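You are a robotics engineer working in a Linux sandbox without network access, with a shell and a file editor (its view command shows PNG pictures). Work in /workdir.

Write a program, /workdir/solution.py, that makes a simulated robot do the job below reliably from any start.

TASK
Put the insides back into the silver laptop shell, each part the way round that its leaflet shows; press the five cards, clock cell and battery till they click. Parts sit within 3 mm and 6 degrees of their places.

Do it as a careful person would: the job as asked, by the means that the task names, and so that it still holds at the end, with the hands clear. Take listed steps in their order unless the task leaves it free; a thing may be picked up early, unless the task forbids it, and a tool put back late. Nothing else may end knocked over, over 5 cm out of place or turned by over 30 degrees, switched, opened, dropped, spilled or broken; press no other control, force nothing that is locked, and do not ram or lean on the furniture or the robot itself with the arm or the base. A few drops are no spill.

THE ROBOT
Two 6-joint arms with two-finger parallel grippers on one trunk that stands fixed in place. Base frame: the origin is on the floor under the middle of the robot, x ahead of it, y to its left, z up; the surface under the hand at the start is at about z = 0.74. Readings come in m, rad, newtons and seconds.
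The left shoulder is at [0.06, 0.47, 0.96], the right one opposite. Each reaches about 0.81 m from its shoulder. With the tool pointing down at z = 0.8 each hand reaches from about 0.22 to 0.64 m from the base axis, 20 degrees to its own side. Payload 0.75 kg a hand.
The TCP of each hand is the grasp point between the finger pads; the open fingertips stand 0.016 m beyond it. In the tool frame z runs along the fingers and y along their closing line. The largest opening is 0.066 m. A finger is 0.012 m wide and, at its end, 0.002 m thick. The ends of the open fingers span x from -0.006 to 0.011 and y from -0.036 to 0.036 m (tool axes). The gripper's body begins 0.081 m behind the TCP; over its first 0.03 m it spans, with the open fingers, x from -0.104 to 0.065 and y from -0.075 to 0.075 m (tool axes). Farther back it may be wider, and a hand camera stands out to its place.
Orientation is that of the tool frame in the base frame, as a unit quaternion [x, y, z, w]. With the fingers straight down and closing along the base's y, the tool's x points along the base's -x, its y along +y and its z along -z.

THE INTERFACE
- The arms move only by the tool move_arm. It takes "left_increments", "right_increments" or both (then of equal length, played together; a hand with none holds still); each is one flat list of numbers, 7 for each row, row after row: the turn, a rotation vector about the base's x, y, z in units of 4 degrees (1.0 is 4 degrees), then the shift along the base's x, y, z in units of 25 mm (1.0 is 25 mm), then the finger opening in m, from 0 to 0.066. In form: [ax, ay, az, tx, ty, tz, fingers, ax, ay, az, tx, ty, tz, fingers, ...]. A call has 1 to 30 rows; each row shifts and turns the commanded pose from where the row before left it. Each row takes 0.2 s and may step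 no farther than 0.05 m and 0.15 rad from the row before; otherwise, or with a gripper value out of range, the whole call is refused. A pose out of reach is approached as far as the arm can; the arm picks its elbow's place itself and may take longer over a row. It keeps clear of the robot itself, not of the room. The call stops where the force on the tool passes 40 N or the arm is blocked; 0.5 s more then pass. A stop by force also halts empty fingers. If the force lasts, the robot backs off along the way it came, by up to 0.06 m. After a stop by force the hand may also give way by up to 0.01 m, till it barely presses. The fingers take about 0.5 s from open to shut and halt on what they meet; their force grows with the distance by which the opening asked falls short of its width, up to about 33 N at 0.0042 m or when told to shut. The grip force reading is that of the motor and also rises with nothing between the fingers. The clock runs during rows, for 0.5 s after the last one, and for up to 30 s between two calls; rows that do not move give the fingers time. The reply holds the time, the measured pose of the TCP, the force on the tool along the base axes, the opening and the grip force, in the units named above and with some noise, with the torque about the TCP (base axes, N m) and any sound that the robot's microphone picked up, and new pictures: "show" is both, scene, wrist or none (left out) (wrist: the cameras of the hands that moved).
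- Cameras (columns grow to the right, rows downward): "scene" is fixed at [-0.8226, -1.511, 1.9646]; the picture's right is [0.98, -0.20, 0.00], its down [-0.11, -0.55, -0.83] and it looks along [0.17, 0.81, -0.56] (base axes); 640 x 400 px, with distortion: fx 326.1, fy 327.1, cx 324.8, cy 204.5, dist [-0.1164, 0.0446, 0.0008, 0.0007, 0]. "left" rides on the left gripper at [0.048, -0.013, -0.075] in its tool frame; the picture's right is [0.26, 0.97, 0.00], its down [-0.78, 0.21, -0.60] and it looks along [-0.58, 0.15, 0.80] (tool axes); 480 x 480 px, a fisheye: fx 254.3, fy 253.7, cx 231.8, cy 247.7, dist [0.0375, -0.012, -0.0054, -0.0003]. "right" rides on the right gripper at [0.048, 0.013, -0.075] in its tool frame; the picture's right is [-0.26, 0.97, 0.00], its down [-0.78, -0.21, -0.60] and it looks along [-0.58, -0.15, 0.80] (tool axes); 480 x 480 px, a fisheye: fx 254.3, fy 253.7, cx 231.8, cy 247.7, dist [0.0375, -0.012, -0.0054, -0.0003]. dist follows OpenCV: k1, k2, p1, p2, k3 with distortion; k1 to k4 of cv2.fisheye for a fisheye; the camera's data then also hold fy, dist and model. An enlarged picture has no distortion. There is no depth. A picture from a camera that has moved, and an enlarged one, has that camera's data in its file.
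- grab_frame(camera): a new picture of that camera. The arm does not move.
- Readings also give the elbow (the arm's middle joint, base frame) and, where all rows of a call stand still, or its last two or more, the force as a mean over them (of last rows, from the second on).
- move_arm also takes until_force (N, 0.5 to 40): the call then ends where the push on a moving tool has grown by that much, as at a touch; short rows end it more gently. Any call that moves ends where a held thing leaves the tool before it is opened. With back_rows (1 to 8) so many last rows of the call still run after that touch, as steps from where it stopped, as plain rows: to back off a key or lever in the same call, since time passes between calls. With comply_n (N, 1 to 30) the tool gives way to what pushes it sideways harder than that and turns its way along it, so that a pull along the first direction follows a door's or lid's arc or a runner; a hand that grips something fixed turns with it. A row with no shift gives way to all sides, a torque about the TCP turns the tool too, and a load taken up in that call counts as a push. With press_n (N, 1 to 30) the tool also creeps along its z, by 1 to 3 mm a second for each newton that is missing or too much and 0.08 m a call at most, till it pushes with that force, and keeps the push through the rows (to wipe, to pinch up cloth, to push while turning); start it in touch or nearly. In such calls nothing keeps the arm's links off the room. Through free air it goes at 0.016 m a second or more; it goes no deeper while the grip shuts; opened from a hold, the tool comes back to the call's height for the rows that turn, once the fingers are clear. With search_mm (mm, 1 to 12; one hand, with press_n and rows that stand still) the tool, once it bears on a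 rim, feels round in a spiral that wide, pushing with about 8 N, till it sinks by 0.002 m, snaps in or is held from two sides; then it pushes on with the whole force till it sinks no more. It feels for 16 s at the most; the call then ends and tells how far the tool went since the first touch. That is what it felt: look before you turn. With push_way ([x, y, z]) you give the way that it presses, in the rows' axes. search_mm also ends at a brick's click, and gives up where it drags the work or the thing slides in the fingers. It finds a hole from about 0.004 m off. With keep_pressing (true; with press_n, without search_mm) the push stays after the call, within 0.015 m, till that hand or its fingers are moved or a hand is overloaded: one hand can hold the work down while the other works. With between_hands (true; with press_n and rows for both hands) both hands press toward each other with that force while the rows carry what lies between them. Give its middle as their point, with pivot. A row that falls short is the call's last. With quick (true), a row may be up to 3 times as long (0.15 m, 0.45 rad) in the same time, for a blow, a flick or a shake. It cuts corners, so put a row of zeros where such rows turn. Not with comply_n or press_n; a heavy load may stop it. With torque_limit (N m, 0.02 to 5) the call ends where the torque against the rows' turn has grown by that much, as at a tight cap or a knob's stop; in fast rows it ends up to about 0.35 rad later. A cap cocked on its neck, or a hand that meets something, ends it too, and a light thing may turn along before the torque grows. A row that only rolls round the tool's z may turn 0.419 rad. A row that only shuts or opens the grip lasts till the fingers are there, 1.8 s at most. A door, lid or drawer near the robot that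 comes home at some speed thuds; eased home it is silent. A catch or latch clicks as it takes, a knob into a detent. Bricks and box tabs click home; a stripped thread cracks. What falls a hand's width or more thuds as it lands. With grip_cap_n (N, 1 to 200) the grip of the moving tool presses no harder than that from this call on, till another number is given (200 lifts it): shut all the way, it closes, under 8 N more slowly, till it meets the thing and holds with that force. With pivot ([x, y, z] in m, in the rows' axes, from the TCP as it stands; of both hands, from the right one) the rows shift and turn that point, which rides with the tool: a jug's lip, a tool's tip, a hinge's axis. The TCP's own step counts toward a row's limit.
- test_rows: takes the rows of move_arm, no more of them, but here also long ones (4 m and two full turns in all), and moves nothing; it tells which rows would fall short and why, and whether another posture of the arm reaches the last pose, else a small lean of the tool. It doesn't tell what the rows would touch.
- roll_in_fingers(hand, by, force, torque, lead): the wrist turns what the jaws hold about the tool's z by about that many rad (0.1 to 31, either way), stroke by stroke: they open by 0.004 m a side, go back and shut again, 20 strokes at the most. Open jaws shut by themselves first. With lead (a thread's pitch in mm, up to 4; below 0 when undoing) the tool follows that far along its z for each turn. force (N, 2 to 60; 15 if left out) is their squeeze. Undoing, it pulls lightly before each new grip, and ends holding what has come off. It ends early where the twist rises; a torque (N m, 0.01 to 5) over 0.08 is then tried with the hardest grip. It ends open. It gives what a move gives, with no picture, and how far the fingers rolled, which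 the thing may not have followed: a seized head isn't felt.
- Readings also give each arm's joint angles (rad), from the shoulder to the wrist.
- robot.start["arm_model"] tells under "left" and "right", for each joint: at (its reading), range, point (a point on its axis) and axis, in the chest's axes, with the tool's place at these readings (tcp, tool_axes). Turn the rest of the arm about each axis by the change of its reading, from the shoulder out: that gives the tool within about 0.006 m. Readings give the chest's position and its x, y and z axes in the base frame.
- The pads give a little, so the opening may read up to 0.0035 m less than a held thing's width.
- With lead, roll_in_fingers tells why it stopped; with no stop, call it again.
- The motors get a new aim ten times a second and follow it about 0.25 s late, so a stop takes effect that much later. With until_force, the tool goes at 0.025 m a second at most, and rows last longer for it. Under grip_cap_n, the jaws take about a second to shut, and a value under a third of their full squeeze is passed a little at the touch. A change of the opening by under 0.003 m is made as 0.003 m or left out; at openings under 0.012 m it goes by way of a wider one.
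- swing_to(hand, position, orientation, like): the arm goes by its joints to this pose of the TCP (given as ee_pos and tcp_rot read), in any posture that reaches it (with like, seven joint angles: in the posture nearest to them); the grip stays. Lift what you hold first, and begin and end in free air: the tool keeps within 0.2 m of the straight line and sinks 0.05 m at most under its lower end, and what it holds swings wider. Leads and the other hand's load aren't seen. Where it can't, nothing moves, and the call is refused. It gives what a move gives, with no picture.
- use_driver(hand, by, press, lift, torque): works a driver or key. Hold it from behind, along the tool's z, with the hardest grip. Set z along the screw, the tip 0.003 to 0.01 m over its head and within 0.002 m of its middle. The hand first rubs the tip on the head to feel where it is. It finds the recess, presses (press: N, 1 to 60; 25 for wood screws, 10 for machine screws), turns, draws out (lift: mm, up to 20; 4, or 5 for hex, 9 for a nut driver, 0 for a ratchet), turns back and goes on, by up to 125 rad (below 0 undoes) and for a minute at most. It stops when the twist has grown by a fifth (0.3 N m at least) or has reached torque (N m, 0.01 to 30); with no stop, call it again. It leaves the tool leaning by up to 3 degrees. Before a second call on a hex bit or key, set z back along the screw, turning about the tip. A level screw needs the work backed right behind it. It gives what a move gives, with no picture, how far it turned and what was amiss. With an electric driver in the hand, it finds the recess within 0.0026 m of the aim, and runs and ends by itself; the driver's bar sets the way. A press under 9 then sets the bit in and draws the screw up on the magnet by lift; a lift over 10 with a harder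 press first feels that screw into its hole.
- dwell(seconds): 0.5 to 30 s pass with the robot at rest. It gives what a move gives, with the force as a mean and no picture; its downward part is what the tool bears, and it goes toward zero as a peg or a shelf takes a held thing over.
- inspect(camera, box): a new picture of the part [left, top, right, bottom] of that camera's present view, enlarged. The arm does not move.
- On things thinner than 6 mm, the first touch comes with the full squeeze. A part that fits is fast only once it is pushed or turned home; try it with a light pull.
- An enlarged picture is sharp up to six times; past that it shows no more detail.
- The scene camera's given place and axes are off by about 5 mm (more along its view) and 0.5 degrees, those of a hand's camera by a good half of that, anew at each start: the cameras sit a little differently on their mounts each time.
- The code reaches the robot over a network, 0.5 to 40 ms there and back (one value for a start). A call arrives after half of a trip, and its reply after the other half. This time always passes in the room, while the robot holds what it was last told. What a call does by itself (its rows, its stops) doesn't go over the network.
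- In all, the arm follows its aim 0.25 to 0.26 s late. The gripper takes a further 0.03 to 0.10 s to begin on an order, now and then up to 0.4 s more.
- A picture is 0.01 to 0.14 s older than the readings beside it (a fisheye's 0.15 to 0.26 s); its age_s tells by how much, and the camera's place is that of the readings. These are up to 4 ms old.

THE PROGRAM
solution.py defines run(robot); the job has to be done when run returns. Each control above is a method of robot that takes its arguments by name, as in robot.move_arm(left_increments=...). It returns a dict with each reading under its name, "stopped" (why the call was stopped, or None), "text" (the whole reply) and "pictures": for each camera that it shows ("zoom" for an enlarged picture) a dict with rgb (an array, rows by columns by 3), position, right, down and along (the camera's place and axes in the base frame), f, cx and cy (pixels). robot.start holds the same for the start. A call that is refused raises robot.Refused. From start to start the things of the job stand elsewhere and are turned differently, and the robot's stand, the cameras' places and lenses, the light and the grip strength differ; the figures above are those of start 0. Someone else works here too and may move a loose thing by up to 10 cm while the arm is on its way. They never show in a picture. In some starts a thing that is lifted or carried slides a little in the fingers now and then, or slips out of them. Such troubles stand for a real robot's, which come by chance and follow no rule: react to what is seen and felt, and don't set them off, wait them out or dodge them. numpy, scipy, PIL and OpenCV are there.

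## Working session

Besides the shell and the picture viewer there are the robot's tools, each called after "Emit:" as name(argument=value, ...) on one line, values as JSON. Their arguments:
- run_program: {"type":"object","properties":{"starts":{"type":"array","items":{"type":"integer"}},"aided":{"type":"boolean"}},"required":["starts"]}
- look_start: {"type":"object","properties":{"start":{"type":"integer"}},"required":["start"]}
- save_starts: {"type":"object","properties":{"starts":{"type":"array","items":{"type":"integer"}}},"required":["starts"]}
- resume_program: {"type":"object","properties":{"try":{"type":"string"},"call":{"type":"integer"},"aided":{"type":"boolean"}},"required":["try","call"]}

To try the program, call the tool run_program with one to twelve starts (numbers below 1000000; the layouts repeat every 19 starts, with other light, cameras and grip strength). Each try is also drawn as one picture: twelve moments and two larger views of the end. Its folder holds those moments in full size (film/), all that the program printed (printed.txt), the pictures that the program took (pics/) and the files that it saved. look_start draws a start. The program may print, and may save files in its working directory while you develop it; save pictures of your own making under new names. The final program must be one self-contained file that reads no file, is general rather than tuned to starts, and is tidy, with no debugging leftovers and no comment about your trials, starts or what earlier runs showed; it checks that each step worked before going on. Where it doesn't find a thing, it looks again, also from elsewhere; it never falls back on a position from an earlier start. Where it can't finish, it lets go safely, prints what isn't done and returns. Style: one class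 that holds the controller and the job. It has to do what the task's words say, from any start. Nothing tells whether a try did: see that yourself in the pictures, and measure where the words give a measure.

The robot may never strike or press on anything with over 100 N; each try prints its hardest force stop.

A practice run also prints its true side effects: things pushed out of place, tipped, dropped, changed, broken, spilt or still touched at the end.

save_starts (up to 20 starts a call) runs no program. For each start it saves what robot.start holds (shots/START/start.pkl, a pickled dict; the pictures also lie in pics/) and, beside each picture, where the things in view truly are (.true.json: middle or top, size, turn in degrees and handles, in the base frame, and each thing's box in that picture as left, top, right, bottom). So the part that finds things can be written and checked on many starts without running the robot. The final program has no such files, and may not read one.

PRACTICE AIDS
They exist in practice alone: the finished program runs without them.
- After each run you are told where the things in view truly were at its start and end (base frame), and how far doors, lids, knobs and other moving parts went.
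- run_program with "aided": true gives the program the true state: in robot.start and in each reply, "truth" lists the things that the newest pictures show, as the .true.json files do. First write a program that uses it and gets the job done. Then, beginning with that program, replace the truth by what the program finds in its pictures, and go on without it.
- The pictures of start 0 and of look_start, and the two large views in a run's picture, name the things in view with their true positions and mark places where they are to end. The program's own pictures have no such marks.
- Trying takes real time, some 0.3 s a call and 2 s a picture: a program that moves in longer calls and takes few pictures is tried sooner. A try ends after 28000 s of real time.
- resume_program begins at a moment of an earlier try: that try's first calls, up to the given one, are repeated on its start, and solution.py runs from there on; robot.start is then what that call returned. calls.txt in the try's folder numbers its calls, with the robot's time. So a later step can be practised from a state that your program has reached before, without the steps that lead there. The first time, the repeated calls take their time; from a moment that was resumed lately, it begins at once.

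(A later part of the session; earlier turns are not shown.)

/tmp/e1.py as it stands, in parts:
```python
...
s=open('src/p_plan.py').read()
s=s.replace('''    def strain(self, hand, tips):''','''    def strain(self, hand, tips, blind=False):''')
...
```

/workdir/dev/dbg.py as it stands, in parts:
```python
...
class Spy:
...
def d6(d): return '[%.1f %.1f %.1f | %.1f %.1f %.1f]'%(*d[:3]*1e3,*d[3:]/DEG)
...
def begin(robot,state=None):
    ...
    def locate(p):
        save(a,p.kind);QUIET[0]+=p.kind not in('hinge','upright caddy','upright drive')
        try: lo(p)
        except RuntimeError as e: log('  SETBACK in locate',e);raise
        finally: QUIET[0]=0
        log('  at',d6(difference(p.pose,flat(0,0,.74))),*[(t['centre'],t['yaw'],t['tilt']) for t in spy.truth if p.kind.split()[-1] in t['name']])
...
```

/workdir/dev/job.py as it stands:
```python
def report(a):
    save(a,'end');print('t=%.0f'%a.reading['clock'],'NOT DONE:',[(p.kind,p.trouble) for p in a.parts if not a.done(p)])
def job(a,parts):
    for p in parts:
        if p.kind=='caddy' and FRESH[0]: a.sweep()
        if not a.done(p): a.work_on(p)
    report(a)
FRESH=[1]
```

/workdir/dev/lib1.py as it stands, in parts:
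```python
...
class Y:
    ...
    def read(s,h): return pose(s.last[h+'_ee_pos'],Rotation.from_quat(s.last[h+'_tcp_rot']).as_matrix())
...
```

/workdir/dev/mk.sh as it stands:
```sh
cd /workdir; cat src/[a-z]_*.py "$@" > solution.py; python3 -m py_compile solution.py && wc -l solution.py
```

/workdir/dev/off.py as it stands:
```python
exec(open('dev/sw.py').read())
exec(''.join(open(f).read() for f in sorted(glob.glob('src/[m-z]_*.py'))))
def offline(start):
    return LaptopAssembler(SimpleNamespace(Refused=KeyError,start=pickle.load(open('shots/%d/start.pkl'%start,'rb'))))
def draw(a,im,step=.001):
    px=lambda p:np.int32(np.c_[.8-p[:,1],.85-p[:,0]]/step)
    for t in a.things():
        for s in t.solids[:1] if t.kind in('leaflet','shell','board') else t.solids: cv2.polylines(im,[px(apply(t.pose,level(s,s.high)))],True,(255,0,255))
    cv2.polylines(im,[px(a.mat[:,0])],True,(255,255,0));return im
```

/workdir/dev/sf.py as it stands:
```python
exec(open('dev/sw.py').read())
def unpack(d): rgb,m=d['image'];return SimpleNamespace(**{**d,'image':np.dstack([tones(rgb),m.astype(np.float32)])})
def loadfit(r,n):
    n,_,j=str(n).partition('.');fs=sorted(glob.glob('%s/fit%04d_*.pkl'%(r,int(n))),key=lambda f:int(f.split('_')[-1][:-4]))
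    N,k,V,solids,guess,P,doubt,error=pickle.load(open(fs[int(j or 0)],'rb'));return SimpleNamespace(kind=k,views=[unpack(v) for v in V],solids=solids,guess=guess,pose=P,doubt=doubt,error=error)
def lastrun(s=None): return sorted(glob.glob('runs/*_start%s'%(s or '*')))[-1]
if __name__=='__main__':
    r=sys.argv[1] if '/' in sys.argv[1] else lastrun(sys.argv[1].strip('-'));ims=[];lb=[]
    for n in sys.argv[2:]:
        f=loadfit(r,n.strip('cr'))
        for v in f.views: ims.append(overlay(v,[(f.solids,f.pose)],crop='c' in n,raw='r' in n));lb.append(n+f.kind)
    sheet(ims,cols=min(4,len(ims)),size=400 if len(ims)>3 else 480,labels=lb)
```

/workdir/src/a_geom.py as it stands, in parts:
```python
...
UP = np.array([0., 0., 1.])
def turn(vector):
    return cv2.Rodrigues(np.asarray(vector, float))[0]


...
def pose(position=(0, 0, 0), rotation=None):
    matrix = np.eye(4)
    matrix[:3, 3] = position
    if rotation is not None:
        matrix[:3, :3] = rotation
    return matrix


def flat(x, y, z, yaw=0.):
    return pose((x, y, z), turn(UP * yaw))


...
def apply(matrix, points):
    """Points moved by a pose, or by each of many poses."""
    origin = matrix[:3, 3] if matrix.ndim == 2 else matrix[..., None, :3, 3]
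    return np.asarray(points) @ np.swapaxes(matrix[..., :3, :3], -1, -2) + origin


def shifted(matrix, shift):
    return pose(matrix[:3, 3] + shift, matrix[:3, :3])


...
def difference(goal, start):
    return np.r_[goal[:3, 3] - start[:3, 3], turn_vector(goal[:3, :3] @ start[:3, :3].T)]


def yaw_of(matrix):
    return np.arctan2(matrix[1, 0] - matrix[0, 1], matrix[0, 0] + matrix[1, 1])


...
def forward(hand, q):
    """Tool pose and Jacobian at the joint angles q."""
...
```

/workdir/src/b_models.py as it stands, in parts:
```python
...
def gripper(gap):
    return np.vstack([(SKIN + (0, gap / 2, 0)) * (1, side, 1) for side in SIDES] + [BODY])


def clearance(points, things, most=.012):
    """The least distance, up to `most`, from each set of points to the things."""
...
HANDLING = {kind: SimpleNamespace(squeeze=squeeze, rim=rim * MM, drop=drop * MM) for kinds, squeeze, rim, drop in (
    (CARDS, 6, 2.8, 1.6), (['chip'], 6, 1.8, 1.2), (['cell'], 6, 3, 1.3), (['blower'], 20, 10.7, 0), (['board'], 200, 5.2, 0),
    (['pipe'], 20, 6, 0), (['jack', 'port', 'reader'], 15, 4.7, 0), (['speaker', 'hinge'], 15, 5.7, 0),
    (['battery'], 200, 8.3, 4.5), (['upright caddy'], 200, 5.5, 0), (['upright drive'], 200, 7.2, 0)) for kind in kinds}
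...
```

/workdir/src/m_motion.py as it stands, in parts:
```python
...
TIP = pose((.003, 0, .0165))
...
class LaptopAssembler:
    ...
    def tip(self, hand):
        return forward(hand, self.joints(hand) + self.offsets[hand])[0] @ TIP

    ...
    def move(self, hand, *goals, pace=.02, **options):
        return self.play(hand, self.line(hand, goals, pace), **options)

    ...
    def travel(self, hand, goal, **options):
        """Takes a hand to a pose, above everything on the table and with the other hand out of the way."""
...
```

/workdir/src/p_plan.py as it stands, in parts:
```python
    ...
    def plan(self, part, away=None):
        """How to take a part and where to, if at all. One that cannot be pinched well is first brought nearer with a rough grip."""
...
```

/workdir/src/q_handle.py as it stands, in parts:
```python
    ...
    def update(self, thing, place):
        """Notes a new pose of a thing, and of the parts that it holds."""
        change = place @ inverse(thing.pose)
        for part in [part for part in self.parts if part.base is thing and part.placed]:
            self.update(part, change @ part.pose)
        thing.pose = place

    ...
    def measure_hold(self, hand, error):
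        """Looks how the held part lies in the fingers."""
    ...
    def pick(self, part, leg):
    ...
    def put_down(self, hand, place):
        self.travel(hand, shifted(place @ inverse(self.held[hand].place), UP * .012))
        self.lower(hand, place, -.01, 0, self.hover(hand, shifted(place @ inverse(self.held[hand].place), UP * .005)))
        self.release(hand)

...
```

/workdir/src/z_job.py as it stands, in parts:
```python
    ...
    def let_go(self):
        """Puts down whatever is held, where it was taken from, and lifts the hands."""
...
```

View /tmp/b.png

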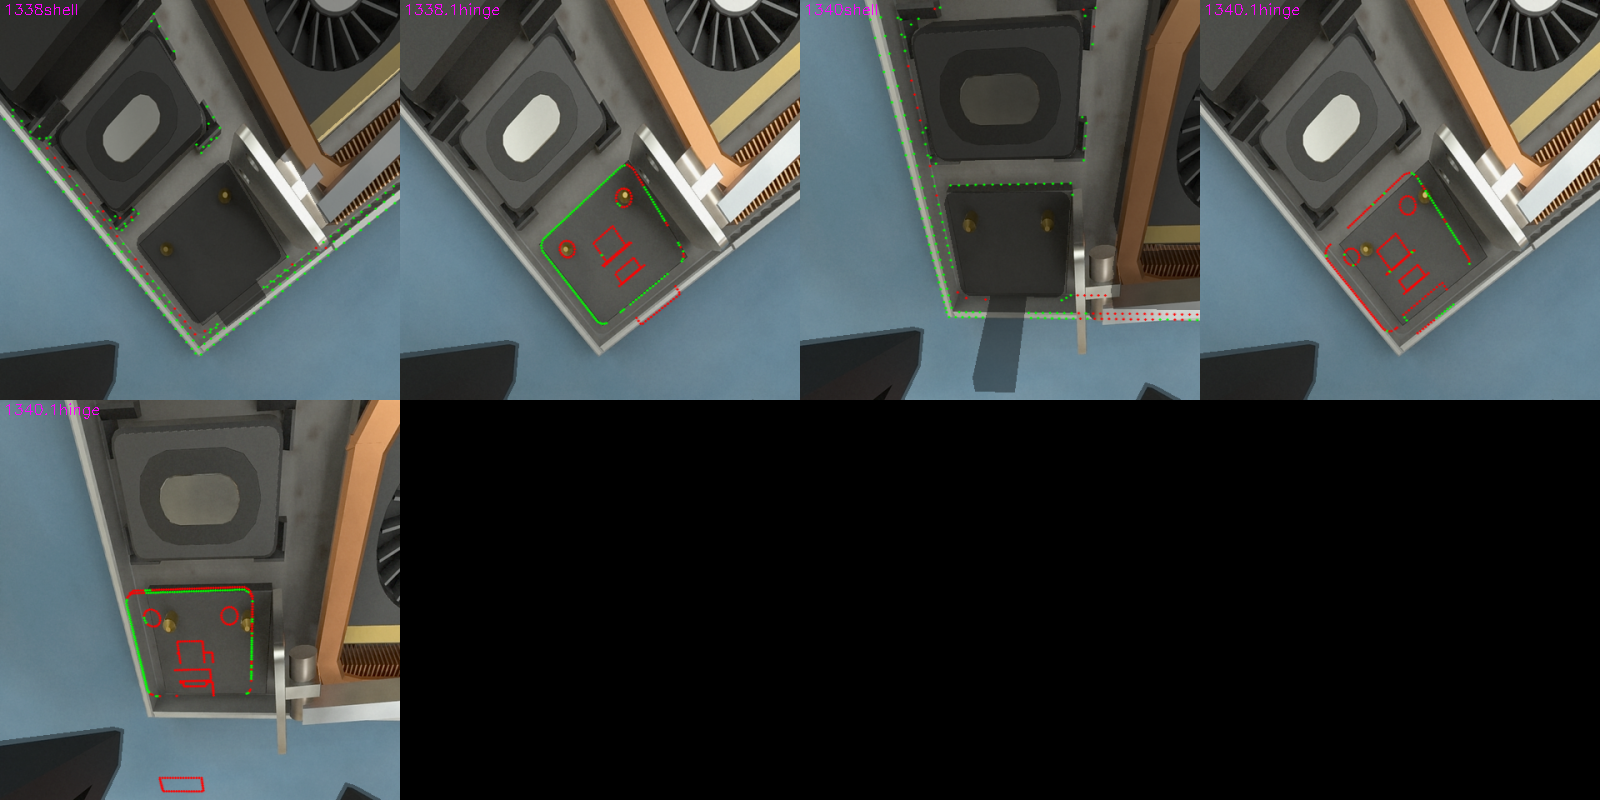

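View /tmp/a.png

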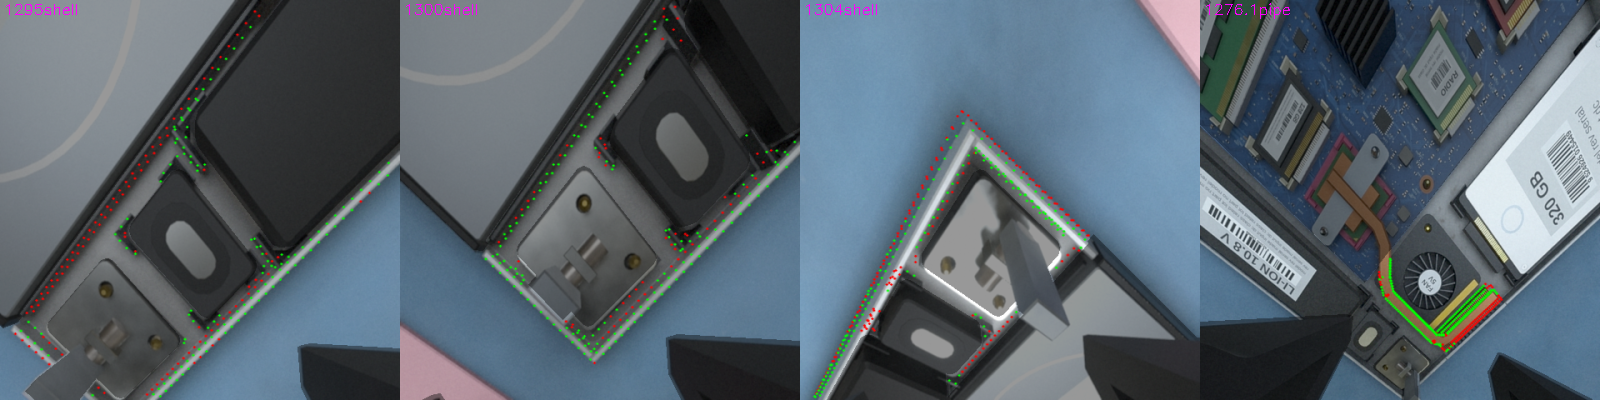

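```bash
cd /workdir; cat > dev/k1.py <<'E'
exec(open('dev/off.py').read())
exec(open('dev/sf.py').read().split("if __name__")[0].split('\n',1)[1])
r='runs/048_start7'
st=sorted(glob.glob(r+'/state*.pkl'));d,n=pickle.load(open([s for s in st if int(s[-8:-4])<1314][-1],'rb'));a=offline(7);vars(a).update(d)
H=[p for p in a.parts if p.kind=='hinge'];print(n,[(h.placed,h.pose[:3,3].round(3)) for h in H])
seen=set()
for f in sorted(glob.glob(r+'/fit1[23]*.pkl')):
    N=int(f.split('fit')[-1][:4])
    if N in seen or N<1240 or N>1345: continue
    seen.add(N);v=pickle.load(open(f,'rb'))[2][-1];tip=forward(v['hand'],v['joints']+a.offsets[v['hand']])[0]@TIP
    print(N,v['hand'],tip[:3,3].round(3),'%.1f'%(clearance(apply(tip,gripper(.066))[None],[H[0]],.05)[0]*1e3))
E
python3 dev/k1.py; awk '$1>=870 && $1<=882' runs/048_start7/log.txt | cut -c1-150; awk '$1>=380 && $1<=445' runs/048_start7/log.txt | cut -c1-150
```

```text
1273 [(np.True_, array([0.49, 0.21, 0.75])), (False, array([0.25, 0.03, 0.73]))]
1250 left [0.46 0.19 0.8 ] 19.8
1252 left [0.6  0.31 0.8 ] 50.0
1254 left [0.63 0.33 0.8 ] 50.0
1261 left [0.64 0.33 0.78] 50.0
1275 left [ 0.26 -0.    0.8 ] 50.0
1279 left [0.26 0.   0.8 ] 50.0
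1282 right [0.26 0.03 0.79] 50.0
1293 right [0.26 0.03 0.78] 50.0
1296 right [ 0.48 -0.13  0.8 ] 50.0
1297 right [ 0.48 -0.13  0.8 ] 50.0
1314 right [ 0.46 -0.1   0.8 ] 50.0
1316 right [ 0.25 -0.09  0.8 ] 50.0
1320 left [0.45 0.17 0.85] 44.8
1322 left [0.41 0.15 0.85] 50.0
1324 left [ 0.29 -0.09  0.8 ] 50.0
1326 left [ 0.29 -0.01  0.8 ] 50.0
1328 left [0.31 0.22 0.81] 50.0
1330 left [ 0.38 -0.04  0.88] 50.0
1332 left [0.47 0.19 0.8 ] 6.1
1335 right [ 0.49 -0.11  0.8 ] 50.0
1338 left [0.5  0.23 0.8 ] 26.5
1340 left [0.48 0.22 0.8 ] 14.1
1342 right [ 0.5  -0.14  0.8 ] 50.0
877    lower h 0.1 miss [ 0.5 -0.2 -0.1 -0.8] bear 6.2/5.3
879    STOPPED stopped in row 4 (right hand): the held thing left the tool; the commanded pose is now the measured one
882      fit shell q0.84 n237 [0.5 0.2 0.5 | 0.0 0.0 0.2] z0.4
882      fit reader q0.97 n469 [0.4 -0.5 -0.8 | 0.1 0.5 -0.2] z-740.8
882      fit reader q0.97 n467 [0.6 -0.0 -0.7 | 0.2 1.0 -0.2] z-740.7
882    inspect reader True [0.4 -0.5 -0.7 | -0.0 0.6 -0.2][0.4 -0.5 0.0 | -0.0 -0.0 -0.2]
882  > sweep
380    lower h 3.8 miss [ 0.6 -0.6 -3.8 -6.1] bear 7.2/5.2
383 STATE memory t=639 cpu=73
385   at [361.0 -315.9 -0.0 | 0.4 0.1 90.5] ([0.531, -0.212, 0.754], -90.0, 0) ([0.361, -0.319, 0.741], 90.0, 0)
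385    route memory c1.3 right w30 tip[-0.   1.7  1.2] lean18 
385  > pick memory
387      fit memory q0.96 n674 [0.3 -0.5 0.4 | 0.6 0.4 -0.2] z0.3
390    lower h 0.0 miss [-0.4 -0.4 -0.   0.8] bear 2.5/5.1
391    pinch gap 29.4 F 7.9
393      fit memory q0.88 n559 [0.3 -0.1 -0.5 | -0.5 0.3 0.1] z17.3
393    route memory c0.9 right w30 tip[-0.3  0.8  1.6] lean18 
393  > insert right
395    STOPPED stopped in row 15 (right hand): the held thing left the tool; the commanded pose is now the measured one
395   SETBACK in insert it slipped out of the fingers
395 LETGO RuntimeError: it slipped out of the fingers
395  > follow_shell
397      fit shell q0.92 n273 [0.1 0.3 -0.4 | -0.1 -0.0 0.0] z-0.5
397 STATE memory t=667 cpu=74
401  > spot memory
403   at [372.3 -223.5 2.4 | -1.2 -0.7 147.8] ([0.531, -0.212, 0.754], -90.0, 0) ([0.373, -0.226, 0.744], 147.0, 5)
403    route memory c1.4 right w30 tip[-0.   1.7  1.2] lean18 
403  > pick memory
405      fit memory q0.88 n605 [0.3 -0.9 1.1 | 0.2 1.2 -0.2] z3.5
408    lower h -0.5 miss [-0.2 -0.8  0.5  0.1] bear 1.8/5.3
409    pinch gap 0.0 F 21.1
412   SETBACK in pick the fingers missed it
412 LETGO RuntimeError: the fingers missed it
413  > follow_shell
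415      fit shell q0.90 n291 [-0.1 0.1 -0.3 | -0.1 0.0 -0.0] z-0.4
415 STATE memory t=698 cpu=75
417   at [367.9 -219.1 -0.1 | -2.5 -0.3 148.6] ([0.531, -0.212, 0.754], -90.0, 0) ([0.368, -0.222, 0.741], 148.0, 0)
417    route memory c1.4 right w30 tip[-0.   1.7  1.2] lean18 
417  > pick memory
419      fit memory q0.93 n708 [0.4 -0.4 0.2 | 0.3 -0.1 0.2] z0.0
425    lower h 0.6 miss [-1.1 -0.7 -0.6  1.8] bear 5.5/4.8
426    pinch gap 29.4 F 5.1
427    STOPPED stopped in row 5 (right hand): the held thing left the tool; the commanded pose is now the measured one
427 LETGO RuntimeError: it slipped out of the fingers
428  > follow_shell
430      fit shell q0.90 n299 [0.1 -0.1 -0.2 | -0.1 -0.0 0.0] z-0.4
430 STATE memory t=726 cpu=76
432   at [365.6 -217.8 -0.1 | -0.4 -0.5 152.0] ([0.531, -0.212, 0.754], -90.0, 0) ([0.366, -0.221, 0.741], 152.0, 0)
432    route memory c1.5 right w30 tip[-0.   1.7  1.2] lean18 
432  > pick memory
434      fit memory q0.93 n644 [0.2 -0.1 0.1 | 0.4 0.4 0.0] z0.0
439    lower h 0.2 miss [-0.6 -0.7 -0.2  0.3] bear 4.4/5.4
440    pinch gap 29.4 F 5.9
442      fit memory q0.81 n485 [-0.0 -0.6 -2.4 | -21.3 3.6 -0.3] z13.7
442    route memory cinf left w30 tip[-0.2 -0.1  4.1] lean40 
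442  > put_down right
```

```bash
cd /workdir; grep -n -e squeeze -e grip_cap dev/t*.py | cut -c1-220 | head -20; for n in 534 573 626; do awk -v n=$n '$1>=n-14 && $1<=n' runs/048_start7/log.txt | grep -e route -e pinch -e lower -e fit -e STOPP| cut -c1-150; echo; done; python3 dev/sf.py runs/048_start7 1320r 1322r 1332r 1330r
```

```text
dev/t1.py:20:    y.rel(h,[0,0,0],gap=0,extra=6,grip_cap_n=12);y.say(h,'grip12',N)
dev/t1.py:21:    y.rel(h,[0,0,0],gap=0,extra=6,grip_cap_n=200);y.say(h,'grip',N)
dev/t2.py:8:    y.rel(h,[0,0,-.035],until_force=4,step=.004,grip_cap_n=1);y.say(h,'touch',N,False)
dev/t2.py:14:    y.rel(h,[0,0,.1],grip_cap_n=200)
dev/t20.py:4:    a.travel(h,shifted(tip,UP*.012),opening=0,grip_cap_n=10);print(a.steering(h,tip)[0]*1e3)
520    lower h 1.6 miss [-0.2  0.1 -1.6  6.9] bear 6.4/5.3
525    route memory c1.1 right w30 tip[-0.   0.9  0.7] lean12 
527      fit memory q0.95 n651 [0.3 0.0 0.4 | 0.2 0.2 -0.1] z0.3
530    lower h -0.3 miss [ 0.2 -0.3  0.3  3.7] bear 2.4/5.1
531    pinch gap 29.4 F 7.9
533      fit memory q0.95 n600 [0.3 0.0 -0.6 | 0.0 0.6 -0.0] z17.9
533    route memory c0.9 right w30 tip[-0.3  0.9  0.8] lean12 
534    STOPPED stopped in row 13 (right hand): the held thing left the tool; the commanded pose is now the measured one

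559    lower h 7.0 miss [-0.2  0.1 -7.  -5.8] bear 15.1/10.7
564    route memory c1.1 right w30 tip[-0.   0.9  0.7] lean12 
566      fit memory q0.96 n659 [0.4 -0.3 0.7 | 0.6 0.4 -0.2] z0.7
569    lower h -0.6 miss [ 1.2 -0.4  0.6 -0.9] bear 2.9/4.9
570    pinch gap 29.4 F 6.7
572      fit memory q0.94 n594 [0.2 -0.3 -0.7 | -0.6 0.1 0.2] z18.9
572    route memory c1.0 right w30 tip[-0.2  2.   0.7] lean13 
573    STOPPED stopped in row 29 (right hand): the held thing left the tool; the commanded pose is now the measured one

616      fit board q0.87 n206 [-0.4 0.1 -0.0 | -0.1 -0.0 0.0] z7.6
616      fit memory q0.81 n374 [-0.0 0.2 1.3 | -0.4 0.1 0.1] z-738.7
616      fit memory q0.81 n379 [-0.2 0.0 0.9 | -0.2 0.3 0.2] z-738.7
618    route memory c1.3 left w30 tip[-0.   0.4  0.2] lean6 
622      fit memory q0.95 n698 [0.3 -0.2 0.2 | 0.5 -0.1 0.1] z14.4
624    lower h 0.3 miss [-0.1 -1.3 -0.3 -2.7] bear 2.7/4.9
625    pinch gap 29.4 F 8.1
626    STOPPED stopped in row 5 (left hand): the held thing left the tool; the commanded pose is now the measured one
```

View /tmp/a.png

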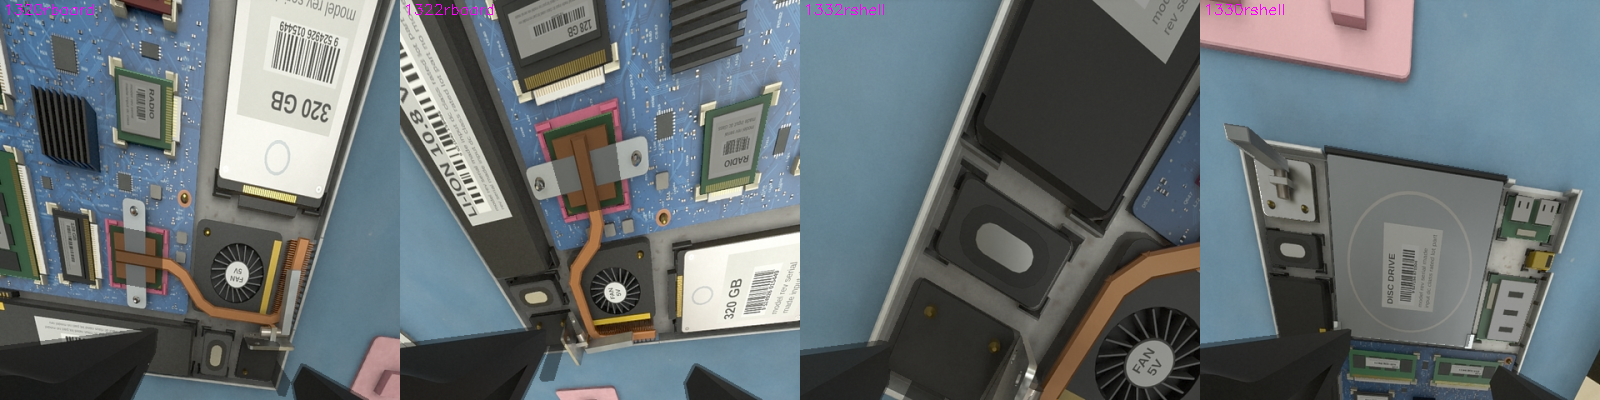

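```bash
cd /workdir; ls runs/048_start7/state03*; cat > dev/t31.py <<'E'
def run(robot):
    a=begin(robot,'048_start7/state0383.pkl');p=[p for p in a.parts if p.kind=='memory'][0]
    a.locate(p);home=flat(*p.pose[:2,3],a.table,yaw_of(p.pose))
    for sq in (12,20,200,12,20,200,6,6):
      try:
        HANDLING['memory'].squeeze=sq
        a.locate(p);leg=a.plan(p);h=leg.hand;a.pick(p,leg);F=a.reading[h+'_finger_force'];P0=a.held[h].place
        a.move(h,shifted(a.tip(h),UP*.02),pace=.005);a.measure_hold(h,.003);P1=a.held[h].place;T=a.tip(h)
        for k in range(2):
            a.travel(h,flat(0,-.2,0)@T@pose(rotation=turn([0,0,1.])),wait=1);a.travel(h,T,wait=3)
        a.measure_hold(h,.003);P2=a.held[h].place
        print(sq,'F',F,'lean %.0f'%np.degrees(np.arcsin(leg.tip[2,0])),d6(difference(P1,P0)),d6(difference(P2,P1)),a.reading[h+'_finger_gap'])
        a.put_down(h,home)
      except RuntimeError as e: print(sq,e);a.let_go()
E
bash dev/mk.sh dev/dbg.py dev/job.py dev/t31.py
```

```text
runs/048_start7/state0306.pkl
runs/048_start7/state0336.pkl
runs/048_start7/state0366.pkl
runs/048_start7/state0383.pkl
runs/048_start7/state0397.pkl
1867 solution.py
```

Emit:
resume_program(try="048_start7", call=383, aided=true)

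```text
start 7: the program crashed; ended at 910 s after 156 calls; force stops 0; side effects: none; picture: runs/049_start7/film.png
truly, at the start (base frame, m): silver laptop shell middle [0.392, 0.04, 0.749], turned -90.0 degrees; blue main board middle [0.297, 0.33, 0.748], turned -96.0 degrees; black blower middle [0.275, 0.501, 0.745], turned 60.0 degrees; disk caddy middle [0.383, 0.509, 0.745], turned 6.0 degrees; slim disc drive middle [0.275, -0.223, 0.747], turned 1.0 degrees; card reader middle [0.348, -0.382, 0.744], turned -30.0 degrees; small port board middle [0.332, -0.456, 0.744], turned -95.0 degrees; yellow charging jack middle [0.268, -0.429, 0.747], turned 93.0 degrees; small speaker middle [0.708, 0.312, 0.746], turned 66.0 degrees; small speaker middle [0.625, -0.225, 0.746], turned -72.0 degrees; right lid hinge middle [0.626, 0.322, 0.766], turned 2.0 degrees; copper heat pipe middle [0.516, 0.317, 0.746], turned -72.0 degrees; dual core chip middle [0.531, -0.408, 0.755], turned 0.0 degrees; long battery block middle [0.592, -0.043, 0.749], turned 109.0 degrees; memory card middle [0.531, -0.212, 0.754], turned -90.0 degrees; memory card middle [0.531, -0.277, 0.754], turned 90.0 degrees
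truly, at the end (base frame, m): silver laptop shell middle [0.392, 0.04, 0.749], turned -90.0 degrees; blue main board middle [0.367, 0.062, 0.756], turned -90.0 degrees; black blower middle [0.423, 0.168, 0.749], turned -89.0 degrees; disk caddy middle [0.383, 0.509, 0.745], turned 6.0 degrees; slim disc drive middle [0.275, -0.223, 0.747], turned 1.0 degrees; card reader middle [0.348, -0.382, 0.744], turned -29.0 degrees; small port board middle [0.332, -0.456, 0.744], turned -95.0 degrees; small speaker middle [0.708, 0.312, 0.746], turned 66.0 degrees; left lid hinge middle [0.65, 0.466, 0.766], turned -122.0 degrees; small speaker middle [0.625, -0.225, 0.746], turned -72.0 degrees; right lid hinge middle [0.626, 0.322, 0.766], turned 2.0 degrees; copper heat pipe middle [0.425, 0.152, 0.752], turned -90.0 degrees; dual core chip middle [0.424, 0.098, 0.753], turned -90.0 degrees; long battery block middle [0.592, -0.043, 0.749], turned 109.0 degrees; memory card middle [0.359, -0.353, 0.745], turned 71.0 degrees; memory card middle [0.352, -0.432, 0.741], turned -107.0 degrees
12 it slipped out of the fingers
20 F 17.8 lean 18 [-0.3 0.2 -0.3 | 1.1 0.4 0.1] [0.1 0.0 0.1 | 0.1 -0.1 0.1] 0.0291
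200 it slipped out of the fingers
12 the fingers missed it
20 F 19.0 lean 12 [-0.0 0.2 -0.2 | 0.5 1.0 0.3] [0.1 -0.1 0.1 | -0.1 -0.1 -0.1] 0.0291
200 it slipped out of the fingers
Traceback (most recent call last):
  File "solution.py", line 1860, in run
    a.locate(p);leg=a.plan(p);h=leg.hand;a.pick(p,leg);F=a.reading[h+'_finger_force'];P0=a.held[h].place
                                ^^^^^^^^
AttributeError: 'NoneType' object has no attribute 'hand'
```

```bash
cd /workdir; wc -l src/*.py; ls dev runs | head -150; cat dev/mk.sh
```

```text
   139 src/a_geom.py
   333 src/b_models.py
   278 src/c_vision.py
   209 src/m_motion.py
   101 src/n_look.py
   101 src/o_find.py
    85 src/p_plan.py
   251 src/q_handle.py
   192 src/r_plates.py
    82 src/z_job.py
  1771 total
dev:
F.pkl
Fb.pkl
ba.py
c1.py
c2.py
c3.py
cal3.pkl
cal3.py
cal4.py
dbg.py
dortho.py
dpick.py
dshow.py
e1.py
e2.py
e3.py
e4.py
e5.py
e6.py
e7.py
e8.py
e9.py
fg.py
fg2.py
fg3.py
fg4.py
fing.py
fingers.pkl
full1.py
h1.py
h2.py
h3.py
h4.py
hinges.pkl
id1.py
id2.py
id3.py
job.py
k1.py
kerr.py
kin.py
lag.py
leaf.png
lg.sh
lib0.py
lib1.py
lib2.py
m1.py
mk.sh
off.py
p1.py
p2.py
p3.py
p4.py
pl1.py
plot.py
r_part.py
r_shell.py
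rf.py
ro.py
s19.py
sf.py
sheet.py
shell_ba.pkl
shell_sw.pkl
shm.py
show.py
stitch.py
sub.py
sw.py
sweep.py
t1.py
t10.py
t11.py
t12.py
t13.py
t14.py
t16.py
t17.py
t18.py
t19.py
t2.py
t20.py
t21.py
t22.py
t23.py
t24.py
t25.py
t3.py
t30.py
t31.py
t4.py
t5.py
t6.py
t7.py
t8.py
t9.py
v1.py
v2.py
v3.py
v4.py
v5.py
v6.py
v7.py
v8.py
vis.py

runs:
002_start1
003_start0
004_start0
005_start0
006_start0
007_start0
008_start0
009_start1
009_start2
009_start3
010_start3
011_start3
012_start3
013_start3
014_start3
015_start3
016_start3
017_start3
018_start3
019_start3
020_start3
021_start1
021_start2
021_start3
022_start3
023_start3
024_start3
025_start3
026_start3
027_start3
028_start3
029_start3
030_start3
031_start3
032_start0
032_start1
032_start2
032_start4
032_start5
032_start6
032_start7
cd /workdir; cat src/[a-z]_*.py "$@" > solution.py; python3 -m py_compile solution.py && wc -l solution.py
```

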